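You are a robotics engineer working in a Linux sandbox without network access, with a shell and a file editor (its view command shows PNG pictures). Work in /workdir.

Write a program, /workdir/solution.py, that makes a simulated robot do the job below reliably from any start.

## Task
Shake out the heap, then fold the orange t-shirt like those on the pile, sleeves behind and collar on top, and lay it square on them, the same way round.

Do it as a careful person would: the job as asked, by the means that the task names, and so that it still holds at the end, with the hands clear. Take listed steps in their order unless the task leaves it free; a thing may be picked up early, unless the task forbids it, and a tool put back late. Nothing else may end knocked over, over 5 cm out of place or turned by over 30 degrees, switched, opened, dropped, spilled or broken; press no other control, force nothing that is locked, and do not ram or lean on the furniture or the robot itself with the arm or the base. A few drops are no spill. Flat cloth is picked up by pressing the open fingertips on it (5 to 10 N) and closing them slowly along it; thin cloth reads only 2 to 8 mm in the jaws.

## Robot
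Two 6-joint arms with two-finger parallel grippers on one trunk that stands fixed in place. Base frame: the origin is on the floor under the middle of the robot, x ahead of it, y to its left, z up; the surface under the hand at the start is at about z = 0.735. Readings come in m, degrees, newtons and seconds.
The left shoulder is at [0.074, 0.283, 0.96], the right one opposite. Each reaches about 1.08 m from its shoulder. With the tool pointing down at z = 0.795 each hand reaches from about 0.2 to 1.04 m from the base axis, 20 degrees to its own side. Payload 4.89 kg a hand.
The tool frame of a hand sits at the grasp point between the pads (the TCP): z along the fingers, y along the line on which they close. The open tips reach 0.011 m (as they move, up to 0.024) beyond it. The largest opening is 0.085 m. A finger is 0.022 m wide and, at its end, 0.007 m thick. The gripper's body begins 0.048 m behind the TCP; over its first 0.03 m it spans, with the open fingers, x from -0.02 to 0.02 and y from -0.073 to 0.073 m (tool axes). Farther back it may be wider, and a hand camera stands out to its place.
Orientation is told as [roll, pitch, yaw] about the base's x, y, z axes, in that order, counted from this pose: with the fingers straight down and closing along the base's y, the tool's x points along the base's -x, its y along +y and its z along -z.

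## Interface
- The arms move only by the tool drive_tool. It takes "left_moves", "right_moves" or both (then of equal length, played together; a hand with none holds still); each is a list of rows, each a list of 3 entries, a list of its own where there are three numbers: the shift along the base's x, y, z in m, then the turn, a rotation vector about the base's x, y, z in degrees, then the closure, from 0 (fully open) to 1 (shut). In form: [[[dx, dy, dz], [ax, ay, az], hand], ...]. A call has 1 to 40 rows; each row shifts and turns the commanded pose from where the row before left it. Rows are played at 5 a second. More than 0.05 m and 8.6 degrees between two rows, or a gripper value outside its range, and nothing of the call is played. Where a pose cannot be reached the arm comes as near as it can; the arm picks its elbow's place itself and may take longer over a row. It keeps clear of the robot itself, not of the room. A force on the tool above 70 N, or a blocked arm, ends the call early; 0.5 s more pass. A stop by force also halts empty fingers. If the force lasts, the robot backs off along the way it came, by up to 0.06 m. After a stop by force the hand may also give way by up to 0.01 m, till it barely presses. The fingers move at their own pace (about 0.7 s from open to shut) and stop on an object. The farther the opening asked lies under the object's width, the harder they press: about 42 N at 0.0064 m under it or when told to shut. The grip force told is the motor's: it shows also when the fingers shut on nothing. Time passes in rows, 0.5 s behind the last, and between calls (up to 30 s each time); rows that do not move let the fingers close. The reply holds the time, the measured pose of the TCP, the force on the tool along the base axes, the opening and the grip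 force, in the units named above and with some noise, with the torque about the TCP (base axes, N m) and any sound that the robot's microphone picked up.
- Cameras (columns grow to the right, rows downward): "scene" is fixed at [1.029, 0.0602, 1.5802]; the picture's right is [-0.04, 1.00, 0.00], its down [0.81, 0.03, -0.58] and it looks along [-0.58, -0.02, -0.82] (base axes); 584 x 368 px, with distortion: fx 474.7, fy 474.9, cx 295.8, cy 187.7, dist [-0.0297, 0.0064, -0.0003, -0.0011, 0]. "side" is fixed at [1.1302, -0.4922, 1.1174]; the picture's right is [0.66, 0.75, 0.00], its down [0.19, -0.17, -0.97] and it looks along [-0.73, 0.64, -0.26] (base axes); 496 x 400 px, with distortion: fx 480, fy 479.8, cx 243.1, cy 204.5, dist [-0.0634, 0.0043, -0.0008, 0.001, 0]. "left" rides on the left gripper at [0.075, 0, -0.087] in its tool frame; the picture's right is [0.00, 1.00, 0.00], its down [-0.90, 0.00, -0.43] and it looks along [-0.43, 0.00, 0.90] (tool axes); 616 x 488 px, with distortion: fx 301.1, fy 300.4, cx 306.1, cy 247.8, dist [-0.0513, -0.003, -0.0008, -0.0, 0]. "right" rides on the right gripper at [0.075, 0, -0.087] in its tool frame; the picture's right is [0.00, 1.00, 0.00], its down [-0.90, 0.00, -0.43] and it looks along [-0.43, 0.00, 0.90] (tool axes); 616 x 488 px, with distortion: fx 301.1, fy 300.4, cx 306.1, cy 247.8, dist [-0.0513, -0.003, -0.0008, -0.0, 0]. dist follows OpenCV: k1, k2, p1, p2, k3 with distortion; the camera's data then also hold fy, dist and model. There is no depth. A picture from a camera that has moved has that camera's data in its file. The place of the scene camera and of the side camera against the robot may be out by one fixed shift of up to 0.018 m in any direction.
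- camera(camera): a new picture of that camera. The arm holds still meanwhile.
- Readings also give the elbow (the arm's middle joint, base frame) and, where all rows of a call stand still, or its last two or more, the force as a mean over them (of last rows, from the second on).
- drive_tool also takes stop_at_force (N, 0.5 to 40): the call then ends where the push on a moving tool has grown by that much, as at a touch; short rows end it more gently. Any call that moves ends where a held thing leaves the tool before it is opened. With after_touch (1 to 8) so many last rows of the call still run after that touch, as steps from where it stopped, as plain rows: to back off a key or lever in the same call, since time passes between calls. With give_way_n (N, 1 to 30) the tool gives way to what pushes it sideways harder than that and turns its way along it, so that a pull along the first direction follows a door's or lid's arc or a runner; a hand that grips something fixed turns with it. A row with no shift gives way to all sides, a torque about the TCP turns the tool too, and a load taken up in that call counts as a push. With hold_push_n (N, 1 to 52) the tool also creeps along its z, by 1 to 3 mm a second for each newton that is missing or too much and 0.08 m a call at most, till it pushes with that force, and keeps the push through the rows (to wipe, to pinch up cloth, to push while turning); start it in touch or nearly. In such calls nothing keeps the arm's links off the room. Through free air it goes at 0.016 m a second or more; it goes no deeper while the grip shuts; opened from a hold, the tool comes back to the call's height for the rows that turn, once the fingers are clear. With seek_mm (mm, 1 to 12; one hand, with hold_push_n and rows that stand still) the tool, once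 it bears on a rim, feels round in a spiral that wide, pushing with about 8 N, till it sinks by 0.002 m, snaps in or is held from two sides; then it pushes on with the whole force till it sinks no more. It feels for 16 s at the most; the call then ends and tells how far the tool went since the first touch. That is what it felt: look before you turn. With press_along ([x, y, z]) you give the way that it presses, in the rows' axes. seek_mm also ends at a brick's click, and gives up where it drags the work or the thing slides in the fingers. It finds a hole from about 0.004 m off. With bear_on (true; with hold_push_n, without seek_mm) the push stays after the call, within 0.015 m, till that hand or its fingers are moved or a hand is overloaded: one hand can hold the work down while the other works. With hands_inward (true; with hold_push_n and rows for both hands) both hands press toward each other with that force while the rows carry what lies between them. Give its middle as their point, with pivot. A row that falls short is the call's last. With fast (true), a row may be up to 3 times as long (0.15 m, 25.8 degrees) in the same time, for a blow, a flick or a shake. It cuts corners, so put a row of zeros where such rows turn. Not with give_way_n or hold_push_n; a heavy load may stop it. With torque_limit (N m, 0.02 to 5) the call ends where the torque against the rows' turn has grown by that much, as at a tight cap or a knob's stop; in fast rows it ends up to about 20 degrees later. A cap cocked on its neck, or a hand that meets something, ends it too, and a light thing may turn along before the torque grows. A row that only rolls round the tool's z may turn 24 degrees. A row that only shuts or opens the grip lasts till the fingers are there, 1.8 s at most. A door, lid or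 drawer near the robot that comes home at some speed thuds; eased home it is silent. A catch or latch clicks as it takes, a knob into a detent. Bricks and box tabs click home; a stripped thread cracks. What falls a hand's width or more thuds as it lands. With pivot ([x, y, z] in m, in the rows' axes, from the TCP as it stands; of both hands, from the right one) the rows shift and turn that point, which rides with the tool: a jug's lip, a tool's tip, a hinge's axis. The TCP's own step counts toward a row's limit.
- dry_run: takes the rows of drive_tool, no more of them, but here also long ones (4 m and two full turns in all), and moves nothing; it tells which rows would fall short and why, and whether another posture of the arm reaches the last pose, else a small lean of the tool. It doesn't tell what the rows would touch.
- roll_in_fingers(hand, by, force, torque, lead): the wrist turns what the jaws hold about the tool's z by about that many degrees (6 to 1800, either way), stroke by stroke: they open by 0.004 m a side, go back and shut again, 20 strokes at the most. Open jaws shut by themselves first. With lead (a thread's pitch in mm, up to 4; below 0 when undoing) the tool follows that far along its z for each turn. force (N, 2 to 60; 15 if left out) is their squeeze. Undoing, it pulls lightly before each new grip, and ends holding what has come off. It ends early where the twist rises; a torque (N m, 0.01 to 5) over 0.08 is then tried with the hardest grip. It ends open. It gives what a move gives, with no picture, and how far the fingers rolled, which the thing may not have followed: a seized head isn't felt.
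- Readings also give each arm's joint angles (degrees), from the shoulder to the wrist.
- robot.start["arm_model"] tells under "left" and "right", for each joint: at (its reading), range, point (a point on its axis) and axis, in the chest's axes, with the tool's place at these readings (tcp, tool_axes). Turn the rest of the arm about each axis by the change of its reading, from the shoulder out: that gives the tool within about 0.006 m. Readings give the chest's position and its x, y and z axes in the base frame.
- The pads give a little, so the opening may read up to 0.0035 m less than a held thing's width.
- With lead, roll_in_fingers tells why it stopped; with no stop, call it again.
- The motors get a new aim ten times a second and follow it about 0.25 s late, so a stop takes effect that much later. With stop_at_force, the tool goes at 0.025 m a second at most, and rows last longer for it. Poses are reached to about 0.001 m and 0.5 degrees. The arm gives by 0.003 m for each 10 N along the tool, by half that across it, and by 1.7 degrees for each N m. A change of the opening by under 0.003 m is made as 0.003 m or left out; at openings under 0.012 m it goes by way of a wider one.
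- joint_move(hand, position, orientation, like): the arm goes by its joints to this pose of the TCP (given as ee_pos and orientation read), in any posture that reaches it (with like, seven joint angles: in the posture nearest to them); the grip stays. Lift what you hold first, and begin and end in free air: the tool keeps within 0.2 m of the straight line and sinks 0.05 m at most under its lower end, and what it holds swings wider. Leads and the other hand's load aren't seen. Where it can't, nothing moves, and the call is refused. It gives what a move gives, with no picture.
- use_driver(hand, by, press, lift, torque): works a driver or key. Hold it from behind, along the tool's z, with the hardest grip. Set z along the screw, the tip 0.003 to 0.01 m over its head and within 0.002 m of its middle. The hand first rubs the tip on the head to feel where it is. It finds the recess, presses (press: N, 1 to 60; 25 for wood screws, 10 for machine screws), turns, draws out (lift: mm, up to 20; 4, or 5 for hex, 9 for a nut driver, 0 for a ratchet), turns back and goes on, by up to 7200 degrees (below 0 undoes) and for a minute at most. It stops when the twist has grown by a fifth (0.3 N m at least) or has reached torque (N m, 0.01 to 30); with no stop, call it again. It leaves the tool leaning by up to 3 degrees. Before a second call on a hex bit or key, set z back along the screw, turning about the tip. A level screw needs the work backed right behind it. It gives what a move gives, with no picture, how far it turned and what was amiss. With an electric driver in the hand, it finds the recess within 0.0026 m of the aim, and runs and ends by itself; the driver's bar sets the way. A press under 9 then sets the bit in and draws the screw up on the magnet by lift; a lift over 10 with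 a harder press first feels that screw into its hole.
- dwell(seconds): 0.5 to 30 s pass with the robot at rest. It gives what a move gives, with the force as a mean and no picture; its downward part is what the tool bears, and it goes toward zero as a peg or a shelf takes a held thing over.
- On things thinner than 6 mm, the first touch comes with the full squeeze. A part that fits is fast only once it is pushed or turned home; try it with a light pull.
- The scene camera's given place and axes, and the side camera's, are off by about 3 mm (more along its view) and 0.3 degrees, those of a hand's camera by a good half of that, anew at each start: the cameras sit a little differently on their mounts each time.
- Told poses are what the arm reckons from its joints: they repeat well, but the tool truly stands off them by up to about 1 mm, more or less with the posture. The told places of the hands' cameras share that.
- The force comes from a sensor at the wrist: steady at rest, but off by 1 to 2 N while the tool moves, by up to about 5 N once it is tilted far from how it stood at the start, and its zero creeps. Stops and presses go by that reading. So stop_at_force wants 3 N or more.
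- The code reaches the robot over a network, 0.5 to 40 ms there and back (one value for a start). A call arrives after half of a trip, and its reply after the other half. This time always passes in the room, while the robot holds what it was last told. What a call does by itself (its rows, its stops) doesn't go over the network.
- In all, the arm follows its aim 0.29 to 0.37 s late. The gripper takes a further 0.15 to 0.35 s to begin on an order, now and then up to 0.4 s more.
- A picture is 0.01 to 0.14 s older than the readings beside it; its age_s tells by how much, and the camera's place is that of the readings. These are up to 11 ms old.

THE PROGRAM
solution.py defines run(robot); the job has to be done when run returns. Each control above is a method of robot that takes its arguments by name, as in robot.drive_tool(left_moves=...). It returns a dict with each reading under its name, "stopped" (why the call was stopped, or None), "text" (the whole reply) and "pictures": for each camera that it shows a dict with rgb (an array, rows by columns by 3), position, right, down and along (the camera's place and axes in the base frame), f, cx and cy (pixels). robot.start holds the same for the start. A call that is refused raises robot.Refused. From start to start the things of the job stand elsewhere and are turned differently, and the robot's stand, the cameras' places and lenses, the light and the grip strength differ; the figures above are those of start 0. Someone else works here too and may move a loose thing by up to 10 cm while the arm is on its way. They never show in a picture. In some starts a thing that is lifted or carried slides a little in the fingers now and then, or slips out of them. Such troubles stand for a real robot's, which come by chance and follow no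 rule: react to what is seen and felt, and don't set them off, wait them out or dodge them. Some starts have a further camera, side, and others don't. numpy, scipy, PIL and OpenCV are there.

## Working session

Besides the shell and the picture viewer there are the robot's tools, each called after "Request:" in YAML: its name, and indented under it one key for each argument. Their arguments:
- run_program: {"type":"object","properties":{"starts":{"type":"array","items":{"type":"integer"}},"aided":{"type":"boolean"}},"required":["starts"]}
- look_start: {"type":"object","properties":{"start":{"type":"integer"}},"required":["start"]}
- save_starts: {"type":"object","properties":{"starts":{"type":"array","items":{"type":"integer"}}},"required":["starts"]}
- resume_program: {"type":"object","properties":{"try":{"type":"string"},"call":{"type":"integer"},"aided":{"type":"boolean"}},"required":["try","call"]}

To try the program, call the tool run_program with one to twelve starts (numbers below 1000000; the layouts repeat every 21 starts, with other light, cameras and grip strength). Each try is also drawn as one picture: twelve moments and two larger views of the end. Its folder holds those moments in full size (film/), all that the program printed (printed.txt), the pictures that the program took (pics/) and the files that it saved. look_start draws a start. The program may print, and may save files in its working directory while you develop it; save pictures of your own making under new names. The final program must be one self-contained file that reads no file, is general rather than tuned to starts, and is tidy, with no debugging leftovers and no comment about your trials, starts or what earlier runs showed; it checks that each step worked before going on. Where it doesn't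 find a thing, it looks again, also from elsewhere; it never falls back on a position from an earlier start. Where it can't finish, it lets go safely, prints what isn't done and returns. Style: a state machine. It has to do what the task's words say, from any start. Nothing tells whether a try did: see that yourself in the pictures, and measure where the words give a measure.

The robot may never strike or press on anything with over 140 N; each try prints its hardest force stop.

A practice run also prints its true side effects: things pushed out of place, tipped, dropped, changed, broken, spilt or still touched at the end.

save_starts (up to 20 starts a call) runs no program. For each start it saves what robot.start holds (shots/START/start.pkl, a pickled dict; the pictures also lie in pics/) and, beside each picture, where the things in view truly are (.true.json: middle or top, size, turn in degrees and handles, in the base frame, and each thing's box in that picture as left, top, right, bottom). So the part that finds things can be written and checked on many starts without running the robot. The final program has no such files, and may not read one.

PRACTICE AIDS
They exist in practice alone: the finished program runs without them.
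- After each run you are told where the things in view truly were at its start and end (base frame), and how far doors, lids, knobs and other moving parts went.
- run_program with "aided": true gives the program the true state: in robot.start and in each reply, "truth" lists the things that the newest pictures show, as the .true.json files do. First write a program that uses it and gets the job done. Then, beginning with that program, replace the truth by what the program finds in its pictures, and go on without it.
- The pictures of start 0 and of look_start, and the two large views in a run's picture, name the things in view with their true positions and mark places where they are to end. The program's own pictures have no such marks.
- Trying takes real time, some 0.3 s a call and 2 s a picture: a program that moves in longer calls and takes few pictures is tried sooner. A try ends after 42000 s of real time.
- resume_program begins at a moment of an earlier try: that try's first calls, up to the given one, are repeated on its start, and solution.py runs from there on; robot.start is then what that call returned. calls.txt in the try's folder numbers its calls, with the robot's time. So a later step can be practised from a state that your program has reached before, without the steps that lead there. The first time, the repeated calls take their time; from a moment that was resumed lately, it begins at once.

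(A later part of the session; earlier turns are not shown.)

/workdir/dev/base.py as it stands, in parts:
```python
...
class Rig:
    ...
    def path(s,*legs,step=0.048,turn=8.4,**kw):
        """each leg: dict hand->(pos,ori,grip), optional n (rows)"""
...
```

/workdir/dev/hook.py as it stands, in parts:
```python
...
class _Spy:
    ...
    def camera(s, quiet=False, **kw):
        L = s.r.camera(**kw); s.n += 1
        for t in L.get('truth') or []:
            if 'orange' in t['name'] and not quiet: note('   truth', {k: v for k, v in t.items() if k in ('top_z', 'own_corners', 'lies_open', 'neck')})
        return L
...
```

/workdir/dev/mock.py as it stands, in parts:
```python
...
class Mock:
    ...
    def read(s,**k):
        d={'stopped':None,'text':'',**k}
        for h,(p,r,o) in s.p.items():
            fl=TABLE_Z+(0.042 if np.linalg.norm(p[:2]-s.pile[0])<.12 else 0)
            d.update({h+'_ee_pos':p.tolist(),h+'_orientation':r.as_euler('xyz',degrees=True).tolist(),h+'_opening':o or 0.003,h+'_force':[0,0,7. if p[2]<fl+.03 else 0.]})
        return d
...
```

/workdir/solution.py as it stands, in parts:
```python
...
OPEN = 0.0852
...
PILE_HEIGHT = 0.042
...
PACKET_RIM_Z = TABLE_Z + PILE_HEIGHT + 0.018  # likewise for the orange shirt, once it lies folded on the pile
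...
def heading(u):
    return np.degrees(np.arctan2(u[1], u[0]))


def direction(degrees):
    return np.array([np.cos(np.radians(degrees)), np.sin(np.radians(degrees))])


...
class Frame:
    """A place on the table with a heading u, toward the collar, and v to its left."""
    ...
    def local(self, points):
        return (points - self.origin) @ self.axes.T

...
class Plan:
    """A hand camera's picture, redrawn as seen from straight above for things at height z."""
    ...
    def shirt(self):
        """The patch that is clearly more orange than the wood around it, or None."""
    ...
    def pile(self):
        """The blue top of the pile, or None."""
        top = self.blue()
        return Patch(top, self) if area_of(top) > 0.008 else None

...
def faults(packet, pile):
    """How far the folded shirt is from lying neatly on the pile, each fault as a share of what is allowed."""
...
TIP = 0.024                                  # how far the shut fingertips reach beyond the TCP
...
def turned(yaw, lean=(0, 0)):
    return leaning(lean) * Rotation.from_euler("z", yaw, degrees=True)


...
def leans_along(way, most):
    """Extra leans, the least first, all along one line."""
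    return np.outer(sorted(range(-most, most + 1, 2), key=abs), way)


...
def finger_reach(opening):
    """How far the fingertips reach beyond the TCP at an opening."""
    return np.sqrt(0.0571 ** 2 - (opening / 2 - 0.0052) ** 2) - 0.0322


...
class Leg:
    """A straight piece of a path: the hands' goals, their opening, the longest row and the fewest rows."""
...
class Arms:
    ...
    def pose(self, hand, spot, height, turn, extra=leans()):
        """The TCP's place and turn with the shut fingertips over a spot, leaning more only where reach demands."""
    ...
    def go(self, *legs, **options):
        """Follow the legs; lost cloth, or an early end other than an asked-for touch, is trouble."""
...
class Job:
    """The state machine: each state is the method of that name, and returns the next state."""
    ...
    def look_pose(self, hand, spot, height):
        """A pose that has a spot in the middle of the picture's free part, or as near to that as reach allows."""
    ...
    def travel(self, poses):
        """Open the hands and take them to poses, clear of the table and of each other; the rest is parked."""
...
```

Request:
resume_program:
  try: "034_start6316"
  call: 84
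  aided: true

```text
start 6316: the program ran to its end; ended at 139 s after 11 calls; force stops 0; side effects: none; picture: runs/035_start6316/film.png
truly, at the start (base frame, m): orange t-shirt middle [0.632, 0.066, 0.767], its own corners (two of the hem, then the upper outer ends) [[0.637, 0.145, 0.736], [0.636, 0.072, 0.736], [0.528, 0.029, 0.736], [0.715, 0.111, 0.736]], the middle of its top edge [0.599, -0.015, 0.74], 21% lying open; folded blue t-shirt middle [0.383, -0.368, 0.766], turned -57.0 degrees; folded grey t-shirt middle [0.386, -0.375, 0.745], turned -58.0 degrees
truly, at the end (base frame, m): orange t-shirt middle [0.378, -0.37, 0.791], its own corners (two of the hem, then the upper outer ends) [[0.433, -0.286, 0.782], [0.467, -0.343, 0.78], [0.438, -0.356, 0.812], [0.414, -0.331, 0.781]], the middle of its top edge [0.473, -0.323, 0.778], 26% lying open; folded blue t-shirt middle [0.383, -0.368, 0.766], turned -57.0 degrees; folded grey t-shirt middle [0.386, -0.375, 0.745], turned -58.0 degrees
{'name': 'orange t-shirt', 'centre': [0.378, -0.37, 0.791], 'corners': [[0.513, -0.375, 0.791], [0.419, -0.246, 0.787], [0.25, -0.356, 0.788], [0.339, -0.489, 0.783]], 'top_z': 0.819, 'own_corners': [[0.433, -0.286, 0.782], [0.467, -0.343, 0.78], [0.438, -0.356, 0.812], [0.414, -0.331, 0.781]], 'lies_open': 0.26, 'neck': [0.473, -0.323, 0.778]}
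{'name': 'folded blue t-shirt', 'centre': [0.383, -0.368, 0.766], 'size': [0.189, 0.229, 0.021], 'yaw': -57.0, 'tilt': 0, 'foot_top_z': [0.756, 0.777]}
{'name': 'folded grey t-shirt', 'centre': [0.386, -0.375, 0.745], 'size': [0.189, 0.229, 0.021], 'yaw': -58.0, 'tilt': 0, 'foot_top_z': [0.733, 0.757]}
{'name': 'orange t-shirt', 'centre': [0.378, -0.37, 0.791], 'corners': [[0.513, -0.375, 0.791], [0.419, -0.246, 0.787], [0.25, -0.356, 0.788], [0.339, -0.489, 0.783]], 'top_z': 0.819, 'own_corners': [[0.433, -0.286, 0.782], [0.467, -0.343, 0.78], [0.438, -0.356, 0.812], [0.414, -0.331, 0.781]], 'lies_open': 0.26, 'neck': [0.473, -0.323, 0.778]}
{'name': 'folded blue t-shirt', 'centre': [0.383, -0.368, 0.766], 'size': [0.189, 0.229, 0.021], 'yaw': -57.0, 'tilt': 0, 'foot_top_z': [0.756, 0.777]}
{'name': 'folded grey t-shirt', 'centre': [0.386, -0.375, 0.745], 'size': [0.189, 0.229, 0.021], 'yaw': -58.0, 'tilt': 0, 'foot_top_z': [0.733, 0.757]}
```

Request:
resume_program:
  try: "034_start6301"
  call: 86
  aided: true

```text
start 6301: the program ran to its end; ended at 141 s after 11 calls; force stops 0; side effects: none; picture: runs/036_start6301/film.png
truly, at the start (base frame, m): orange t-shirt middle [0.569, -0.038, 0.767], its own corners (two of the hem, then the upper outer ends) [[0.541, 0.036, 0.736], [0.57, -0.031, 0.736], [0.49, -0.115, 0.736], [0.626, 0.037, 0.736]], the middle of its top edge [0.572, -0.125, 0.74], 21% lying open; folded blue t-shirt middle [0.414, -0.33, 0.766], turned -68.0 degrees; folded grey t-shirt middle [0.417, -0.334, 0.745], turned -70.0 degrees
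truly, at the end (base frame, m): orange t-shirt middle [0.413, -0.331, 0.79], its own corners (two of the hem, then the upper outer ends) [[0.484, -0.259, 0.781], [0.516, -0.339, 0.786], [0.467, -0.326, 0.81], [0.432, -0.305, 0.789]], the middle of its top edge [0.509, -0.294, 0.778], 26% lying open; folded blue t-shirt middle [0.414, -0.33, 0.766], turned -68.0 degrees; folded grey t-shirt middle [0.417, -0.334, 0.745], turned -70.0 degrees
{'name': 'orange t-shirt', 'centre': [0.413, -0.331, 0.79], 'corners': [[0.544, -0.356, 0.805], [0.461, -0.211, 0.785], [0.294, -0.291, 0.795], [0.356, -0.436, 0.794]], 'top_z': 0.818, 'own_corners': [[0.484, -0.259, 0.781], [0.516, -0.339, 0.786], [0.467, -0.326, 0.81], [0.432, -0.305, 0.789]], 'lies_open': 0.26, 'neck': [0.509, -0.294, 0.778]}
{'name': 'folded blue t-shirt', 'centre': [0.414, -0.33, 0.766], 'size': [0.189, 0.229, 0.021], 'yaw': -68.0, 'tilt': 0, 'foot_top_z': [0.756, 0.777]}
{'name': 'folded grey t-shirt', 'centre': [0.417, -0.334, 0.745], 'size': [0.189, 0.229, 0.021], 'yaw': -70.0, 'tilt': 0, 'foot_top_z': [0.733, 0.757]}
{'name': 'orange t-shirt', 'centre': [0.413, -0.331, 0.79], 'corners': [[0.544, -0.356, 0.805], [0.461, -0.211, 0.785], [0.294, -0.291, 0.795], [0.356, -0.436, 0.794]], 'top_z': 0.818, 'own_corners': [[0.484, -0.259, 0.781], [0.516, -0.339, 0.786], [0.467, -0.326, 0.81], [0.432, -0.305, 0.789]], 'lies_open': 0.26, 'neck': [0.509, -0.294, 0.778]}
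{'name': 'folded blue t-shirt', 'centre': [0.414, -0.33, 0.766], 'size': [0.189, 0.229, 0.021], 'yaw': -68.0, 'tilt': 0, 'foot_top_z': [0.756, 0.777]}
{'name': 'folded grey t-shirt', 'centre': [0.417, -0.334, 0.745], 'size': [0.189, 0.229, 0.021], 'yaw': -70.0, 'tilt': 0, 'foot_top_z': [0.733, 0.757]}
```

```bash
cd /workdir && cp dev/final_034.py solution.py && ls runs/035_start6316/pics runs/036_start6301/pics && python3 - <<'EOF'
import cv2,glob,numpy as np
rows=[]
for r in ('035_start6316','036_start6301'):
    fs=sorted(glob.glob(f'runs/{r}/pics/*left.png'))[-2:]
    ims=[cv2.resize(cv2.imread(f),(800,634),interpolation=cv2.INTER_CUBIC) for f in fs]
    while len(ims)<2: ims.append(ims[0]*0)
    rows.append(np.hstack(ims))
cv2.imwrite('dev/o.png',np.vstack(rows))
EOF
```

```text
runs/035_start6316/pics:
106_right.json
106_right.png
110_right.json
110_right.png
111_right.json
111_right.png
114_left.json
114_left.png
117_left.json
117_left.png

runs/036_start6301/pics:
107_right.json
107_right.png
111_right.json
111_right.png
112_right.json
112_right.png
115_left.json
115_left.png
118_left.json
118_left.png
```

View /workdir/dev/o.png

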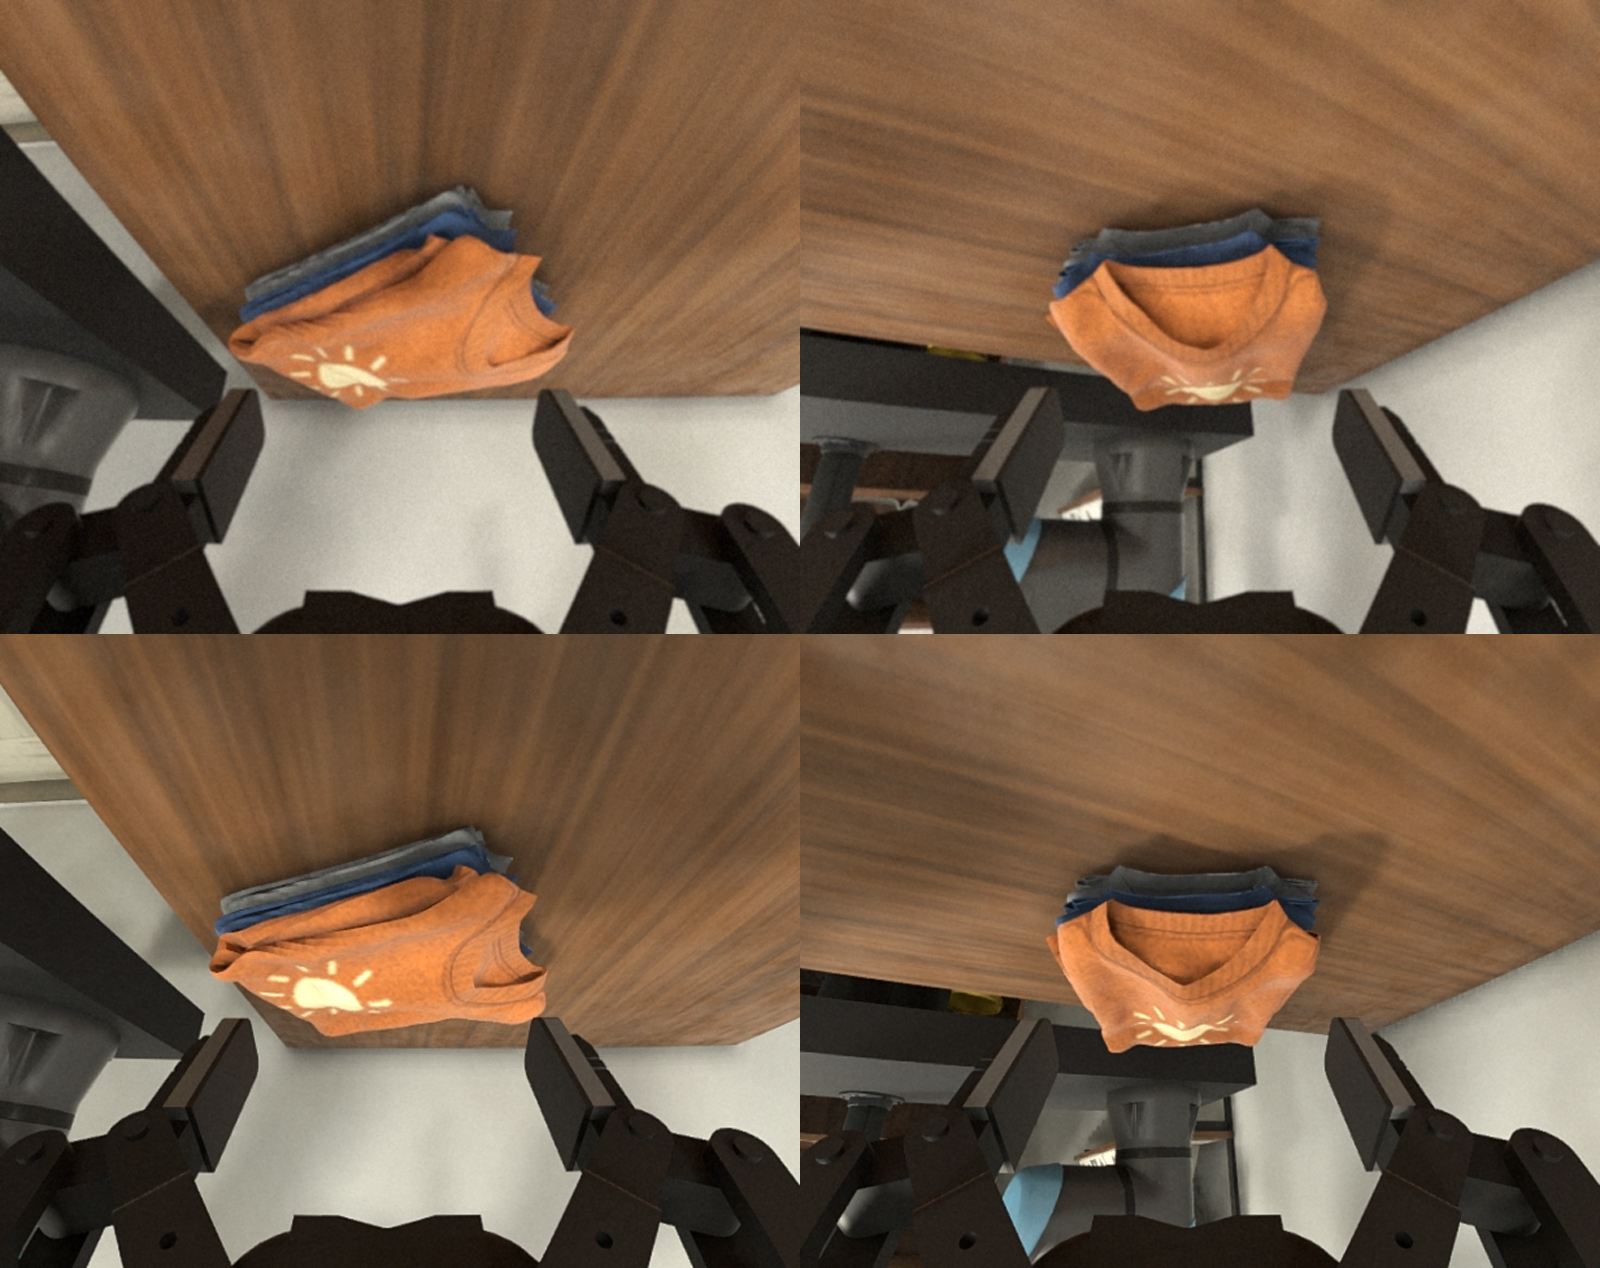

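```bash
cd /workdir && python3 - <<'EOF'
import re,glob,ast,os
for r in sorted(glob.glob('runs/02[0-5]_*')+glob.glob('runs/033_*')):
    if not os.path.exists(r+'/log.txt'): continue
    L=open(r+'/log.txt').read().split('\n'); st=[]; out=[]; last=None; prev=None
    for l in L:
        if l.startswith('== '):
            s=l[3:].strip()
            if s!='INSPECT': last=s
            cur=s; got=False
        elif l.strip().startswith('truth') and cur=='INSPECT' and not got and last in('FOLD_RIGHT','FOLD_LEFT','PAT'):
            t=ast.literal_eval(l.strip()[6:]); got=True
            base=0.777 if last=='PAT' else 0.735
            out.append(f"{last[-5:]} top{(t['top_z']-base)*1000:.0f} sl{(t['own_corners'][2][2]-base)*1000:.0f}/{(t['own_corners'][3][2]-base)*1000:.0f}")
        elif l.startswith('packet'):
            m=re.search(r'\] \[(\S+) (\S+?)\s*\]',l); out.append(f"W{m.group(2)} out{l.split()[-1] if 'None' not in l else ''} ||")
    if any('PAT' in o for o in out): print(r[5:],' '.join(out))
EOF
diff <(grep -n "offsets=\|STRIP_WIDTH =" dev/src_v4/*.py | cut -d: -f3-) <(grep -n "offsets=\|STRIP_WIDTH =" src/*.py| cut -d: -f3-)
```

```text
1c1,3
< STRIP_WIDTH = 0.17  # narrower than the pile, as the side folds spread when the strip is doubled
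---
> STRIP_WIDTH = 0.164                           # less than the pile's, as the side folds spread when it is doubled
>         self.fold_under(-1, offsets=(0.068, 0.077), lifts=(0.17, 0.12), pull=0.035)
>         self.fold_under(1, offsets=(0.074, 0.083), lifts=(0.145, 0.115), pull=0.008)Traceback (most recent call last):
  File "<stdin>", line 10, in <module>
NameError: name 'cur' is not defined. Did you mean: 'chr'?
```

```bash
cd /workdir && cat > dev/sl.py <<'EOF'
import re,glob,ast,os,sys
for r in sorted(sum((glob.glob('runs/'+a+'*') for a in sys.argv[1:]),[])):
    if not os.path.exists(r+'/log.txt'): continue
    L=open(r+'/log.txt').read().split('\n'); out=[]; last=cur=None; got=True
    for l in L:
        if l.startswith('== '):
            s=l[3:].strip()
            if s!='INSPECT': last=s
            cur=s; got=False
        elif l.strip().startswith('truth') and cur=='INSPECT' and not got and last in('FOLD_RIGHT','FOLD_LEFT','PAT'):
            t=ast.literal_eval(l.strip()[6:]); got=True
            base=0.777 if last=='PAT' else 0.735
            out.append(f"{last[-5:]} top{(t['top_z']-base)*1000:.0f} sl{(t['own_corners'][2][2]-base)*1000:.0f}/{(t['own_corners'][3][2]-base)*1000:.0f}")
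        elif l.startswith('packet'):
            m=re.search(r'\] \[(\S+)\s+(\S+?)\s*\]',l); o=re.search(r'out (\S+)',l); out.append(f"W{m.group(2)} out{o.group(1)} ||")
    if any('PAT' in o for o in out): print(r[5:],' '.join(out))
EOF
python3 dev/sl.py 01 020 021 022 023 024 025 033; grep -n "fold_under" -A3 dev/src_v4/d_job.py | grep -v '"""' | head -40
```

```text
236:    def fold_under(self, side, offsets, lifts, pull):
238-        fit, shirt, arms = self.fit, self.shirt, self.arms
239-        out = side * fit.v
--
442:        return self.fold_under(-1, (0.07, 0.078), (0.17, 0.12), 0.035)
443-
444-    def fold_left(self):
445:        return self.fold_under(1, (0.079, 0.084), (0.145, 0.115), 0.008)
446-
447-    def locate_pile(self):
448-        self.find_pile(self.pile.origin)Traceback (most recent call last):
  File "/workdir/dev/sl.py", line 15, in <module>
    m=re.search(r'\] \[(\S+)\s+(\S+?)\s*\]',l); o=re.search(r'out (\S+)',l); out.append(f"W{m.group(2)} out{o.group(1)} ||")
                                                                                            ^^^^^^^
AttributeError: 'NoneType' object has no attribute 'group'
```

```bash
cd /workdir && sed -i 's|out.append(f"W{m.group(2)} out{o.group(1)} \|\|")|out.append(f"W{m.group(2) if m else None} out{o.group(1) if o else None} \|\|")|' dev/sl.py && python3 dev/sl.py 01 020 021 022 023 024 025 033 | cut -c1-260
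```

```text
022_start1 RIGHT top22 sl3/11 _LEFT top30 sl12/8 PAT top41 sl13/12 W0.192 out0.0092 ||
022_start10 RIGHT top27 sl1/1 _LEFT top37 sl1/16 PAT top39 sl8/6 W0.201 out0.0108 ||
022_start11 RIGHT top32 sl1/5 _LEFT top35 sl18/18 PAT top45 sl10/5 W0.195 out0.0085 ||
022_start17 RIGHT top27 sl2/12 _LEFT top30 sl1/14 PAT top42 sl21/16 W0.193 out0.0077 ||
022_start7 RIGHT top31 sl1/8 _LEFT top41 sl27/8 PAT top47 sl9/21 W0.202 out0.0141 ||
022_start8 RIGHT top28 sl1/8 _LEFT top30 sl1/11 PAT top43 sl6/15 W0.192 out0.011 ||
023_start1015 RIGHT top23 sl1/8 _LEFT top30 sl10/12 PAT top44 sl25/14 W0.194 out0.0074 ||
023_start13 RIGHT top23 sl1/6 _LEFT top31 sl11/15 PAT top42 sl24/17 W0.193 out0.009 ||
023_start14 RIGHT top27 sl6/1 _LEFT top29 sl1/7 PAT top40 sl8/12 W0.183 out0.0057 ||
023_start15 RIGHT top27 sl1/2 _LEFT top35 sl23/5 PAT top45 sl31/5 W0.191 out0.009 ||
023_start18 RIGHT top29 sl1/1 _LEFT top38 sl1/6 PAT top47 sl13/13 W0.201 out0.0106 ||
023_start19 RIGHT top30 sl2/8 _LEFT top35 sl2/11 PAT top43 sl13/11 W0.185 out0.0058 ||
023_start2044 RIGHT top26 sl1/8 _LEFT top38 sl1/6 PAT top48 sl9/1 W0.204 out0.0094 ||
023_start3 RIGHT top24 sl1/9 _LEFT top30 sl1/13 PAT top42 sl4/20 W0.186 out0.0163 ||
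023_start4 RIGHT top22 sl1/9 _LEFT top33 sl18/17 PAT top46 sl8/9 W0.184 out0.0053 ||
023_start9 RIGHT top24 sl1/1 _LEFT top34 sl9/12 PAT top42 sl23/5 W0.19 out0.0085 ||
024_start2116 RIGHT top25 sl1/4 _LEFT top36 sl1/11 PAT top49 sl10/35 W0.19 out0.0108 ||
024_start2249 RIGHT top27 sl1/1 _LEFT top43 sl1/6 PAT top50 sl22/33 W0.198 out0.0155 ||
024_start2394 RIGHT top30 sl9/1 _LEFT top32 sl10/13 PAT top41 sl16/15 W0.185 out0.0077 ||
024_start2553 RIGHT top24 sl1/1 _LEFT top37 sl27/1 PAT top42 sl23/5 W0.196 out0.0087 ||
024_start2698 RIGHT top29 sl1/8 _LEFT top33 sl1/8 PAT top41 sl6/21 W0.194 out0.0154 ||
024_start2848 RIGHT top26 sl3/12 _LEFT top34 sl16/22 PAT top44 sl17/17 W0.194 out0.0145 ||
024_start2988 RIGHT top31 sl2/1 _LEFT top39 sl20/7 PAT top51 sl24/17 W0.209 out0.0191 ||
024_start3277 RIGHT top28 sl1/10 _LEFT top30 sl2/12 PAT top38 sl10/19 W0.183 out0.0069 ||
024_start3440 RIGHT top33 sl1/1 _LEFT top34 sl1/5 PAT top42 sl12/9 W0.2 out0.0109 ||
024_start3581 RIGHT top30 sl1/10 _LEFT top31 sl9/20 PAT top37 sl26/6 W0.21 out0.0196 ||
024_start3735 RIGHT top24 sl6/1 _LEFT top34 sl18/14 PAT top42 sl26/4 W0.187 out0.0108 ||
033_start12 RIGHT top30 sl1/8 _LEFT top32 sl16/8 PAT top34 sl6/15 W0.203 out0.0172 || RIGHT top25 sl1/6 _LEFT top28 sl13/5 PAT top35 sl9/7 W0.212 out0.0158 ||
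033_start4200 RIGHT top27 sl1/4 _LEFT top29 sl10/1 PAT top33 sl7/9 W0.19 out0.0087 || RIGHT top27 sl1/14 _LEFT top41 sl15/4 PAT top36 sl27/17 W0.196 out0.0112 ||
033_start4203 RIGHT top25 sl1/1 _LEFT top28 sl1/5 RIGHT top29 sl1/29 _LEFT top33 sl20/1 PAT top36 sl23/5 W0.189 out0.0092 ||
033_start4205 RIGHT top27 sl6/1 _LEFT top27 sl2/11 PAT top35 sl4/12 W0.208 out0.0139 ||
033_start4206 RIGHT top27 sl1/1 _LEFT top36 sl11/1 PAT top39 sl13/5 W0.19 out0.0087 || RIGHT top23 sl1/7 _LEFT top27 sl9/14 PAT top34 sl13/18 W0.185 out0.0104 ||
033_start4208 RIGHT top24 sl5/7 _LEFT top30 sl1/10 RIGHT top22 sl1/4 _LEFT top27 sl2/5 PAT top36 sl4/17 W0.194 out0.0106 ||
033_start4209 RIGHT top32 sl8/1 _LEFT top32 sl7/18 PAT top35 sl12/14 W0.187 out0.0101 || RIGHT top25 sl1/2 _LEFT top27 sl1/5 PAT top33 sl11/11 W0.19 out0.0093 ||
033_start4210 RIGHT top25 sl10/6 RIGHT top25 sl9/8 _LEFT top31 sl7/7 PAT top35 sl11/5 W0.205 out0.0148 ||
033_start4211 RIGHT top24 sl1/1 RIGHT top23 sl12/3 _LEFT top27 sl6/5 PAT top34 sl8/16 W0.2 out0.0107 ||
033_start4214 RIGHT top27 sl2/1 _LEFT top30 sl1/6 PAT top33 sl5/11 W0.189 out0.0137 || RIGHT top28 sl1/1 _LEFT top31 sl1/11 PAT top32 sl4/13 W0.178 out0.0065 ||
033_start4216 RIGHT top21 sl2/1 _LEFT top29 sl12/1 PAT top37 sl5/7 W0.194 out0.0106 ||
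033_start4217 RIGHT top26 sl1/10 _LEFT top32 sl17/9 PAT top37 sl10/9 W0.21 out0.0173 || RIGHT top27 sl1/18 _LEFT top29 sl1/12 PAT top38 sl4/14 W0.204 out0.0188 ||
```

```bash
cd /workdir; grep "^TOP" runs/02[5-9]*/log.txt runs/03[01]*/log.txt | cut -c1-110; for f in dev/x1.py dev/x2.py dev/x3.py dev/x4.py; do echo "#### $f"; head -60 $f | cut -c1-200; done
```

```text
runs/030_start2249/log.txt:TOP laid 0.832 [0.474, -0.412, 0.779]
runs/030_start2249/log.txt:TOP pat 0.832 [0.474, -0.412, 0.779]
runs/031_start2249/log.txt:TOP laid 0.829 [0.468, -0.394, 0.778]
runs/031_start2249/log.txt:TOP wide 0.823 [0.472, -0.394, 0.779]
runs/031_start2249/log.txt:TOP narrow 0.821 [0.472, -0.394, 0.778]
runs/031_start2249/log.txt:TOP wipe 0.833 [0.48, -0.393, 0.737]
#### dev/x1.py
P=dict(half=0.05,tilts=(24,18),opening=0.06,press=9,ramp=3,fold=0.222,spread=0.004,untilt=1,shift=0.008)
def setup(job):
    prep(job,[0.44,-0.523],26.08,-0.86)
    self=job; arms=job.arms
    def doubled(spot, u, height, half_span, lean=0, tilts=(0, 0), step=0.048):
        poses = {}
        for hand, tilt in zip(HANDS, tilts):
            out = SIDE[hand] * left_of(u)
            turn = leaning(lean * u) * turned(heading(u) - SIDE[hand] * 90, -tilt * out)
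            poses[hand] = self.arms.pose(hand, spot + half_span * out, height, turn, np.array(sorted(range(-30, 31, 2), key=abs))[:, None]*u)
        return Leg(poses, step=step)
    self.doubled=doubled
    def stack():
        fit=self.fit; half=P['half']; T=P['tilts']
        fold = fit.near(0, 0) - P['fold'] * fit.u
        edges = [self.shirt.rim(fold, SIDE[hand] * fit.v) for hand in HANDS]
        middle=np.mean(edges,axis=0); note('edges',edges)
        pinches=[]
        for hand,tilt in zip(HANDS,T):
            out=SIDE[hand]*fit.v; yaw=heading(fit.u) - SIDE[hand] * 90
            turn=turned(yaw,-tilt*out); up=turn.apply([0,0,1]); spot=middle+half*out
            clearance = finger_reach(P['opening']) * up[2] + 0.011 * np.linalg.norm(up[:2]) - 0.0005
            pinches.append(Pinch(hand,spot,yaw,P['opening'],np.array([*(spot + 0.012 * up[:2]), TABLE_Z + 0.0005 + clearance]),turn))
        arms.go(*approach(pinches))
        rest = {hand: arms.reading[hand + "_force"][2] for hand in HANDS}
        arms.go(over(pinches, 0.012), replace(over(pinches, 0.0), rows=2))
        for _ in range(5):
            push = {hand: arms.reading[hand + "_force"][2] - rest[hand] for hand in HANDS}
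            if all(abs(force-P['press'])<2.5 for force in push.values()): break
            arms.go(Leg({hand: arms.shifted([hand], [0, 0, (push[hand] - P['press']) / 3500])[hand] for hand in HANDS}))
        ops=np.linspace(P['opening'],0,P['ramp']+1)[1:]
        arms.holding=pinches
        arms.go(*(Leg(arms.shifted(HANDS,[0,0,finger_reach(o)-finger_reach(P['opening'])]),opening=o) for o in ops),Leg())
        half+=P['spread']; T=np.array(T)-P['untilt']
        arms.go(self.doubled(middle + 0.01 * fit.u, fit.u, 0.1, half,0,T),self.doubled(middle, fit.u, 0.29, half,0,T)); truth(job,'0.29',('side',))
        def lay(lean,margin=0):
            legs = [self.doubled(self.pile.at(along + P['shift'] - share * margin, 0), self.pile.u, PILE_Z - TABLE_Z + height,
                             half - share * margin / 2, share * lean, T, 0.03) for along, height, share in LAY_PATH]
            legs[-2].opening, legs[-2].rows = 0.035, 2
            return legs
        lean=arms.choose(lambda l: lay(l,0.01),(0,-8,-16,-24,-32)); note('lean',lean)
        legs=lay(lean)
        arms.go(legs[0],Leg(rows=2)); truth(job,'before',('side',))
        arms.go(*legs[1:-2]); pass
        arms.holding=[]; arms.go(*legs[-2:])
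        return State.CHECK
    job.stack=stack
    job.recover=lambda: State.END
    chk=job.check
    def check():
        chk()
        pile=self.pile
        def side():
            self.travel({'left':arms.pose('left',pile.at(0,0.27),0.06,turned(heading(pile.u)-90,-50*pile.v))}); arms.view('left',0.79)
        side(); self.travel({})
        for along,across,yaw in ((-0.1,0.0,0),(-0.105,0.045,0),(-0.02,0.075,90),(-0.02,-0.075,90)):
            turn=turned(heading(pile.u)+yaw)
            up=Leg({'right':arms.pose('right',pile.at(along,across),0.11,turn)},opening=OPEN)
            arms.go(up,Leg({'right':arms.pose('right',pile.at(along,across),0.042+0.003-0.016,turn)},step=0.02),Leg(rows=3)); arms.go(up)
            truth(job,'pat',('side',) if across<0 else ('right',))
#### dev/x2.py
SNAP=False
def setup(job):
    def test():
        arms=job.arms; job.travel({})
        for hx,ly in ((0.34,0.0),(0.42,0.0),(0.34,0.16)):
            job.hem_x,job.lane_y=hx,ly
            cases=[('back',np.array([hx+dx,ly]),a+180) for dx,a in ((0.03,0),(0.08,20),(0.08,-20),(0.45,0),(0.2,50),(0.2,-50))]+[('side',np.array([hx+0.22,-0.02]),a) for a in (90,110,80,-90)]
            for name,m,phi in cases:
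                d=direction(phi+90)*0.15; spots=[m+d,m-d]; out=[]
                for side in (0,-90,-70,90):
                    for tw in product((0,180),repeat=2):
                        try:
                            p,legs=job.by_the_hem(spots,side,tw)
                        except Trouble as e:
                            out.append('x' if 'cross' in str(e) else 'r'); continue
                        rows=arms.rows(approach(p)+[over(p,0.003)]+legs,whole=True)[0]
                        try: t=job.robot.r.dry_run(**{h+'_moves':rows[h] for h in rows})['text']
                        except job.robot.Refused as e: out.append('R'); continue
                        out.append('OK' if 'fall short' not in t else 'n')
                        if 'fall short' in t and tw==(0,0): note('      ',side,t[:200].replace('\n',' | '))
                    out.append('|')
                note(hx,ly,name,m,phi,*out)
        return State.END
    job.inspect=test
#### dev/x3.py
SNAP=False
import os,re
def setup(job):
    global GRIP_SPAN,GRIP_WIDTH
    globals().update(VARIANT)
    log=open(f'/workdir/runs/{SOURCE}/log.txt').read()
    x,y,a=map(float,re.findall(r'^pile \[\s*(\S+)\s+(\S+?)\s*\] (\S+)',log,re.M)[0]); e=re.findall(r'^edges \S+ \S+ (\S+) lane (\S+) (\S+)',log,re.M)[0]
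    job.arms.wall_y,job.hem_x,job.lane_y=map(float,e); job.shakes=1
    job.pile=f=Fit.__new__(Fit); f.origin=np.array([x,y]); f.u=direction(a); f.v=left_of(f.u)
    job.shirt=job.arms.view('left',0.739).shirt(); job.where=job.shirt.centre
    job.fit=fit_whole(job.shirt,STRIP,job.shirt.print_spot()); assert job.fit.error<0.007
    job.first=State.STACK; note('variant',VARIANT)
    job.take_back=job.recover=job.fetch_pile=lambda: State.END
#### dev/x4.py
_setup=setup
def setup(job):
    _setup(job); arms=job.arms
    def shot(label,profile=True):
        pile=job.pile
        spot=pile.at(0.0,0.2); T=turned(heading(pile.u)-90,-45*pile.v)
        try:
            job.travel({'left':arms.pose('left',spot,0.16,T)}); arms.go(Leg({'left':arms.pose('left',spot,0.10,T)}))
            job.robot.r.camera(camera='left')
        except Trouble as e: note('no profile',e); job.travel({})
        L=job.robot.r.camera(camera='side')
        for t in L.get('truth') or []:
            if 'orange' in t['name']: note('TOP',label,t['top_z'],t['neck'])
    def at(along,across,height,yaw=0,opening=OPEN,step=0.03):
        pile=job.pile
        return Leg({"right": arms.pose("right", pile.at(along,across), PILE_Z-TABLE_Z+height-(TIP-finger_reach(opening)), turned(heading(pile.u)+yaw), leans_along(pile.u,50))},opening,step)
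    def pats(spots,opening,height,yaw=0):
        job.travel(at(*spots[0],0.12,yaw).poses); legs=[]
        for al,ac in spots: legs+=[at(al,ac,0.06,yaw,opening,0.048),at(al,ac,height,yaw,opening),Leg(rows=1),at(al,ac,0.06,yaw,opening)]
        arms.go(*legs)
    def pat():
        shot('laid')
        pats([(-0.098,0),(-0.055,0),(-0.01,0),(0.035,0)],OPEN,0.013); shot('wide')
        pats([(-0.06,0),(-0.02,0),(0.02,0)],0.03,0.015); shot('narrow')
        job.travel(at(-0.07,0,0.12).poses)
        arms.go(at(-0.06,0,0.07,0,0.05),at(-0.06,0,0.024,0,0.05),at(0.04,0,0.024,0,0.05,step=0.02),at(0.04,0,0.1,0,0.05)); shot('wipe')
        return State.INSPECT
    job.pat=pat
```

```bash
cd /workdir && cat > dev/p2.py <<'EOF'


def run(robot):
    np.set_printoptions(precision=3, suppress=True, linewidth=200)
    job = Job(robot); arms = job.arms
    T = robot.camera(camera="right")["truth"]
    b = [t for t in T if 'blue' in t['name']][0]
    job.pile = pile = Frame(b['centre'][:2], direction(b['yaw'] + 90))
    def shot(label):
        job.travel({"right": job.look_pose("right", pile.origin, 0.5)})
        L = robot.camera(camera="right")
        t = [t for t in L["truth"] if 'orange' in t['name']][0]
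        s = Plan(L["pictures"]["right"], PACKET_RIM_Z).shirt()
        q = pile.local(s.outline)
        c = np.array(t['own_corners'])
        print(label, 'top', round((t['top_z'] - 0.777) * 1000), 'mid', round((t['centre'][2] - 0.777) * 1000), 'sleeves',
              *[np.round(np.r_[pile.local(k[:2]), k[2] - 0.777] * 1000) for k in c[2:]],
              'box', np.round(q.min(0) * 1000), np.round(q.max(0) * 1000), np.array(list(faults(s, pile).values())).round(2))
    def at(along, across, height, opening=OPEN, yaw=0, step=0.048, rows=1):
        height += PILE_HEIGHT + finger_reach(opening) - TIP
        return Leg({"right": arms.pose("right", pile.at(along, across), height, turned(heading(pile.u) + yaw), leans_along(pile.u, 50))}, opening, step, rows)
    def pats(spots, opening, height, yaw=0, hold=1):
        job.travel(at(*spots[0], 0.12, OPEN, yaw).poses)
        for al, ac in spots:
            arms.go(at(al, ac, 0.065, opening, yaw, rows=3), at(al, ac, height, opening, yaw, 0.025), Leg(rows=hold + 1))
            print('   Fz', arms.reading['right_force'][2], end='')
            arms.go(at(al, ac, 0.065, opening, yaw))
        print()
    def spreads(spots, o0, o1, height, yaw=0):
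        job.travel(at(*spots[0], 0.12, OPEN, yaw).poses)
        for al, ac in spots:
            arms.go(at(al, ac, 0.065, o0, yaw, rows=4), at(al, ac, height, o0, yaw, 0.025), Leg(rows=2))
            print('   Fz', arms.reading['right_force'][2], end='')
            arms.go(at(al, ac, height, o1, yaw, rows=4), at(al, ac, 0.065, o1, yaw))
        print()
    shot('start')
    exec(PROGRAM, dict(globals(), pats=pats, spreads=spreads, shot=shot, at=at, arms=arms, job=job))
    job.travel({})
EOF
cat > dev/pp.sh <<'EOF'
#!/bin/bash
# pp.sh: build a probe from the tested file; the probe's steps come on stdin
cd /workdir; { cat dev/final_034.py dev/p2.py; echo 'PROGRAM = """'; cat; echo '"""'; } > solution.py; python3 -m py_compile solution.py
EOF
chmod +x dev/pp.sh; dev/pp.sh <<'EOF'
pats([(0.05,0),(0.03,0),(0.01,0)],0.012,0.012); shot('narrow pats')
spreads([(0.03,0),(-0.005,0)],0.012,0.05,0.02); shot('spread 20')
spreads([(0.03,0),(-0.005,0)],0.012,0.07,0.014); shot('spread 14')
EOF
```

```text
(no output)
```

Request:
resume_program:
  try: "034_start6301"
  call: 86
  aided: true

```text
start 6301: the program ran to its end; ended at 178 s after 35 calls; force stops 0; side effects: none; picture: runs/037_start6301/film.png
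truly, at the start (base frame, m): orange t-shirt middle [0.569, -0.038, 0.767], its own corners (two of the hem, then the upper outer ends) [[0.541, 0.036, 0.736], [0.57, -0.031, 0.736], [0.49, -0.115, 0.736], [0.626, 0.037, 0.736]], the middle of its top edge [0.572, -0.125, 0.74], 21% lying open; folded blue t-shirt middle [0.414, -0.33, 0.766], turned -68.0 degrees; folded grey t-shirt middle [0.417, -0.334, 0.745], turned -70.0 degrees
truly, at the end (base frame, m): orange t-shirt middle [0.418, -0.342, 0.79], its own corners (two of the hem, then the upper outer ends) [[0.485, -0.258, 0.782], [0.522, -0.351, 0.786], [0.471, -0.345, 0.806], [0.441, -0.313, 0.785]], the middle of its top edge [0.52, -0.309, 0.778], 27% lying open; folded blue t-shirt middle [0.414, -0.33, 0.766], turned -68.0 degrees; folded grey t-shirt middle [0.417, -0.334, 0.745], turned -70.0 degrees
start top 41 mid 13 sleeves [ 51. -16.  33.] [26. 16. 12.] box [-103.  -92.] [116.  89.] [0.52 0.   0.36 0.58 0.19]
   Fz 3.3   Fz 4.2   Fz 3.6
narrow pats top 36 mid 12 sleeves [ 49. -17.  29.] [29. 18. 10.] box [-103.  -92.] [122.  89.] [0.53 0.   0.36 0.57 0.19]
   Fz 0.9   Fz 1.1
spread 20 top 37 mid 12 sleeves [ 49. -22.  29.] [29. 16. 10.] box [-103.  -92.] [121.  90.] [0.56 0.   0.33 0.59 0.07]
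   Fz 1.8   Fz 1.9
spread 14 top 39 mid 13 sleeves [ 47. -35.  29.] [31.  6.  8.] box [ -98. -105.] [120.  90.] [0.78 0.   0.52 0.69 0.6 ]
```

Request:
resume_program:
  try: "034_start6316"
  call: 84
  aided: true

```text
start 6316: the program ran to its end; ended at 175 s after 35 calls; force stops 0; side effects: none; picture: runs/038_start6316/film.png
truly, at the start (base frame, m): orange t-shirt middle [0.632, 0.066, 0.767], its own corners (two of the hem, then the upper outer ends) [[0.637, 0.145, 0.736], [0.636, 0.072, 0.736], [0.528, 0.029, 0.736], [0.715, 0.111, 0.736]], the middle of its top edge [0.599, -0.015, 0.74], 21% lying open; folded blue t-shirt middle [0.383, -0.368, 0.766], turned -57.0 degrees; folded grey t-shirt middle [0.386, -0.375, 0.745], turned -58.0 degrees
truly, at the end (base frame, m): orange t-shirt middle [0.382, -0.374, 0.79], its own corners (two of the hem, then the upper outer ends) [[0.433, -0.285, 0.782], [0.469, -0.344, 0.78], [0.443, -0.369, 0.806], [0.416, -0.333, 0.781]], the middle of its top edge [0.486, -0.334, 0.778], 27% lying open; folded blue t-shirt middle [0.383, -0.368, 0.766], turned -57.0 degrees; folded grey t-shirt middle [0.386, -0.375, 0.745], turned -58.0 degrees
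start top 42 mid 14 sleeves [ 53. -20.  35.] [46. 14.  4.] box [-114.  -87.] [111.  96.] [0.35 0.   0.59 0.71 0.17]
   Fz 2.5   Fz 4.6   Fz 3.0
narrow pats top 36 mid 13 sleeves [ 51. -21.  28.] [45. 15.  6.] box [-112.  -88.] [114.  97.] [0.33 0.   0.63 0.7  0.14]
   Fz 1.0   Fz 0.8
spread 20 top 37 mid 13 sleeves [ 51. -26.  28.] [45. 15.  5.] box [-113.  -91.] [114.  97.] [0.16 0.   0.64 0.76 0.26]
   Fz 3.2   Fz 1.9
spread 14 top 38 mid 13 sleeves [ 50. -34.  29.] [47. 11.  4.] box [-112.  -94.] [115.  98.] [0.11 0.   0.61 0.82 0.45]
```

```bash
cd /workdir && cp dev/final_034.py solution.py
```

```text
(no output)
```

```bash
cd /workdir && dev/pp.sh <<'EOF'
pats([(0.055,0),(0.035,0),(0.015,0)],0.014,0.008); shot('deep narrow pats')
pats([(0.05,0),(0.03,0)],0.045,0.008); shot('medium pats')
pats([(-0.005,0),(-0.03,0),(-0.055,0),(-0.08,0)],0.014,0.010); shot('middle line')
pats([(-0.095,0)],0.04,0.008); pats([(-0.09,0.03),(-0.09,-0.03)],0.08,0.008); shot('fold')
EOF
```

```text
(no output)
```

Request:
resume_program:
  try: "034_start6316"
  call: 84
  aided: true

```text
start 6316: the program ran to its end; ended at 194 s after 52 calls; force stops 0; side effects: none; picture: runs/039_start6316/film.png
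truly, at the start (base frame, m): orange t-shirt middle [0.632, 0.066, 0.767], its own corners (two of the hem, then the upper outer ends) [[0.637, 0.145, 0.736], [0.636, 0.072, 0.736], [0.528, 0.029, 0.736], [0.715, 0.111, 0.736]], the middle of its top edge [0.599, -0.015, 0.74], 21% lying open; folded blue t-shirt middle [0.383, -0.368, 0.766], turned -57.0 degrees; folded grey t-shirt middle [0.386, -0.375, 0.745], turned -58.0 degrees
truly, at the end (base frame, m): orange t-shirt middle [0.378, -0.369, 0.789], its own corners (two of the hem, then the upper outer ends) [[0.432, -0.285, 0.782], [0.468, -0.343, 0.781], [0.435, -0.353, 0.806], [0.413, -0.331, 0.782]], the middle of its top edge [0.476, -0.315, 0.778], 27% lying open; folded blue t-shirt middle [0.383, -0.368, 0.766], turned -57.0 degrees; folded grey t-shirt middle [0.386, -0.375, 0.745], turned -58.0 degrees
start top 42 mid 14 sleeves [ 53. -20.  35.] [46. 14.  4.] box [-114.  -87.] [111.  96.] [0.35 0.   0.59 0.71 0.17]
   Fz 7.1   Fz 9.4   Fz 8.5
deep narrow pats top 36 mid 13 sleeves [ 52. -16.  28.] [46. 16.  5.] box [-112.  -86.] [116.  97.] [0.4  0.   0.57 0.68 0.14]
   Fz 6.6   Fz 8.3
medium pats top 35 mid 13 sleeves [ 53. -16.  27.] [45. 15.  5.] box [-112.  -86.] [116.  97.] [0.43 0.   0.56 0.66 0.15]
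   Fz 5.7   Fz 3.3   Fz 1.7   Fz 1.4
middle line top 36 mid 13 sleeves [ 52. -16.  29.] [45. 15.  5.] box [-113.  -85.] [115.  98.] [0.44 0.   0.55 0.65 0.13]
   Fz 5.6
   Fz 4.2   Fz 2.8
fold top 36 mid 12 sleeves [ 52. -16.  29.] [45. 15.  5.] box [-114.  -85.] [116.  98.] [0.45 0.   0.53 0.66 0.16]
```

Request:
resume_program:
  try: "034_start6301"
  call: 86
  aided: true

```text
start 6301: the program ran to its end; ended at 196 s after 52 calls; force stops 0; side effects: none; picture: runs/040_start6301/film.png
truly, at the start (base frame, m): orange t-shirt middle [0.569, -0.038, 0.767], its own corners (two of the hem, then the upper outer ends) [[0.541, 0.036, 0.736], [0.57, -0.031, 0.736], [0.49, -0.115, 0.736], [0.626, 0.037, 0.736]], the middle of its top edge [0.572, -0.125, 0.74], 21% lying open; folded blue t-shirt middle [0.414, -0.33, 0.766], turned -68.0 degrees; folded grey t-shirt middle [0.417, -0.334, 0.745], turned -70.0 degrees
truly, at the end (base frame, m): orange t-shirt middle [0.413, -0.33, 0.789], its own corners (two of the hem, then the upper outer ends) [[0.485, -0.256, 0.781], [0.517, -0.338, 0.784], [0.467, -0.324, 0.806], [0.434, -0.302, 0.787]], the middle of its top edge [0.514, -0.287, 0.778], 27% lying open; folded blue t-shirt middle [0.414, -0.33, 0.766], turned -68.0 degrees; folded grey t-shirt middle [0.417, -0.334, 0.745], turned -70.0 degrees
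start top 41 mid 13 sleeves [ 51. -16.  33.] [26. 16. 12.] box [-103.  -92.] [116.  89.] [0.52 0.   0.36 0.58 0.19]
   Fz 7.1   Fz 8.4   Fz 8.6
deep narrow pats top 34 mid 12 sleeves [ 51. -16.  28.] [28. 19. 10.] box [-103.  -92.] [123.  89.] [0.55 0.   0.36 0.58 0.23]
   Fz 7.7   Fz 8.6
medium pats top 35 mid 12 sleeves [ 52. -16.  27.] [29. 18.  9.] box [-102.  -93.] [126.  90.] [0.57 0.   0.39 0.61 0.22]
   Fz 5.3   Fz 5.1   Fz 2.1   Fz 1.8
middle line top 35 mid 12 sleeves [ 51. -14.  29.] [29. 18. 10.] box [-103.  -92.] [123.  90.] [0.54 0.   0.38 0.57 0.26]
   Fz 3.3
   Fz 2.4   Fz 2.0
fold top 35 mid 12 sleeves [ 51. -14.  29.] [29. 18. 10.] box [-106.  -93.] [123.  90.] [0.4  0.   0.39 0.61 0.28]
```

```bash
cd /workdir && cp dev/final_034.py solution.py
```

```text
(no output)
```

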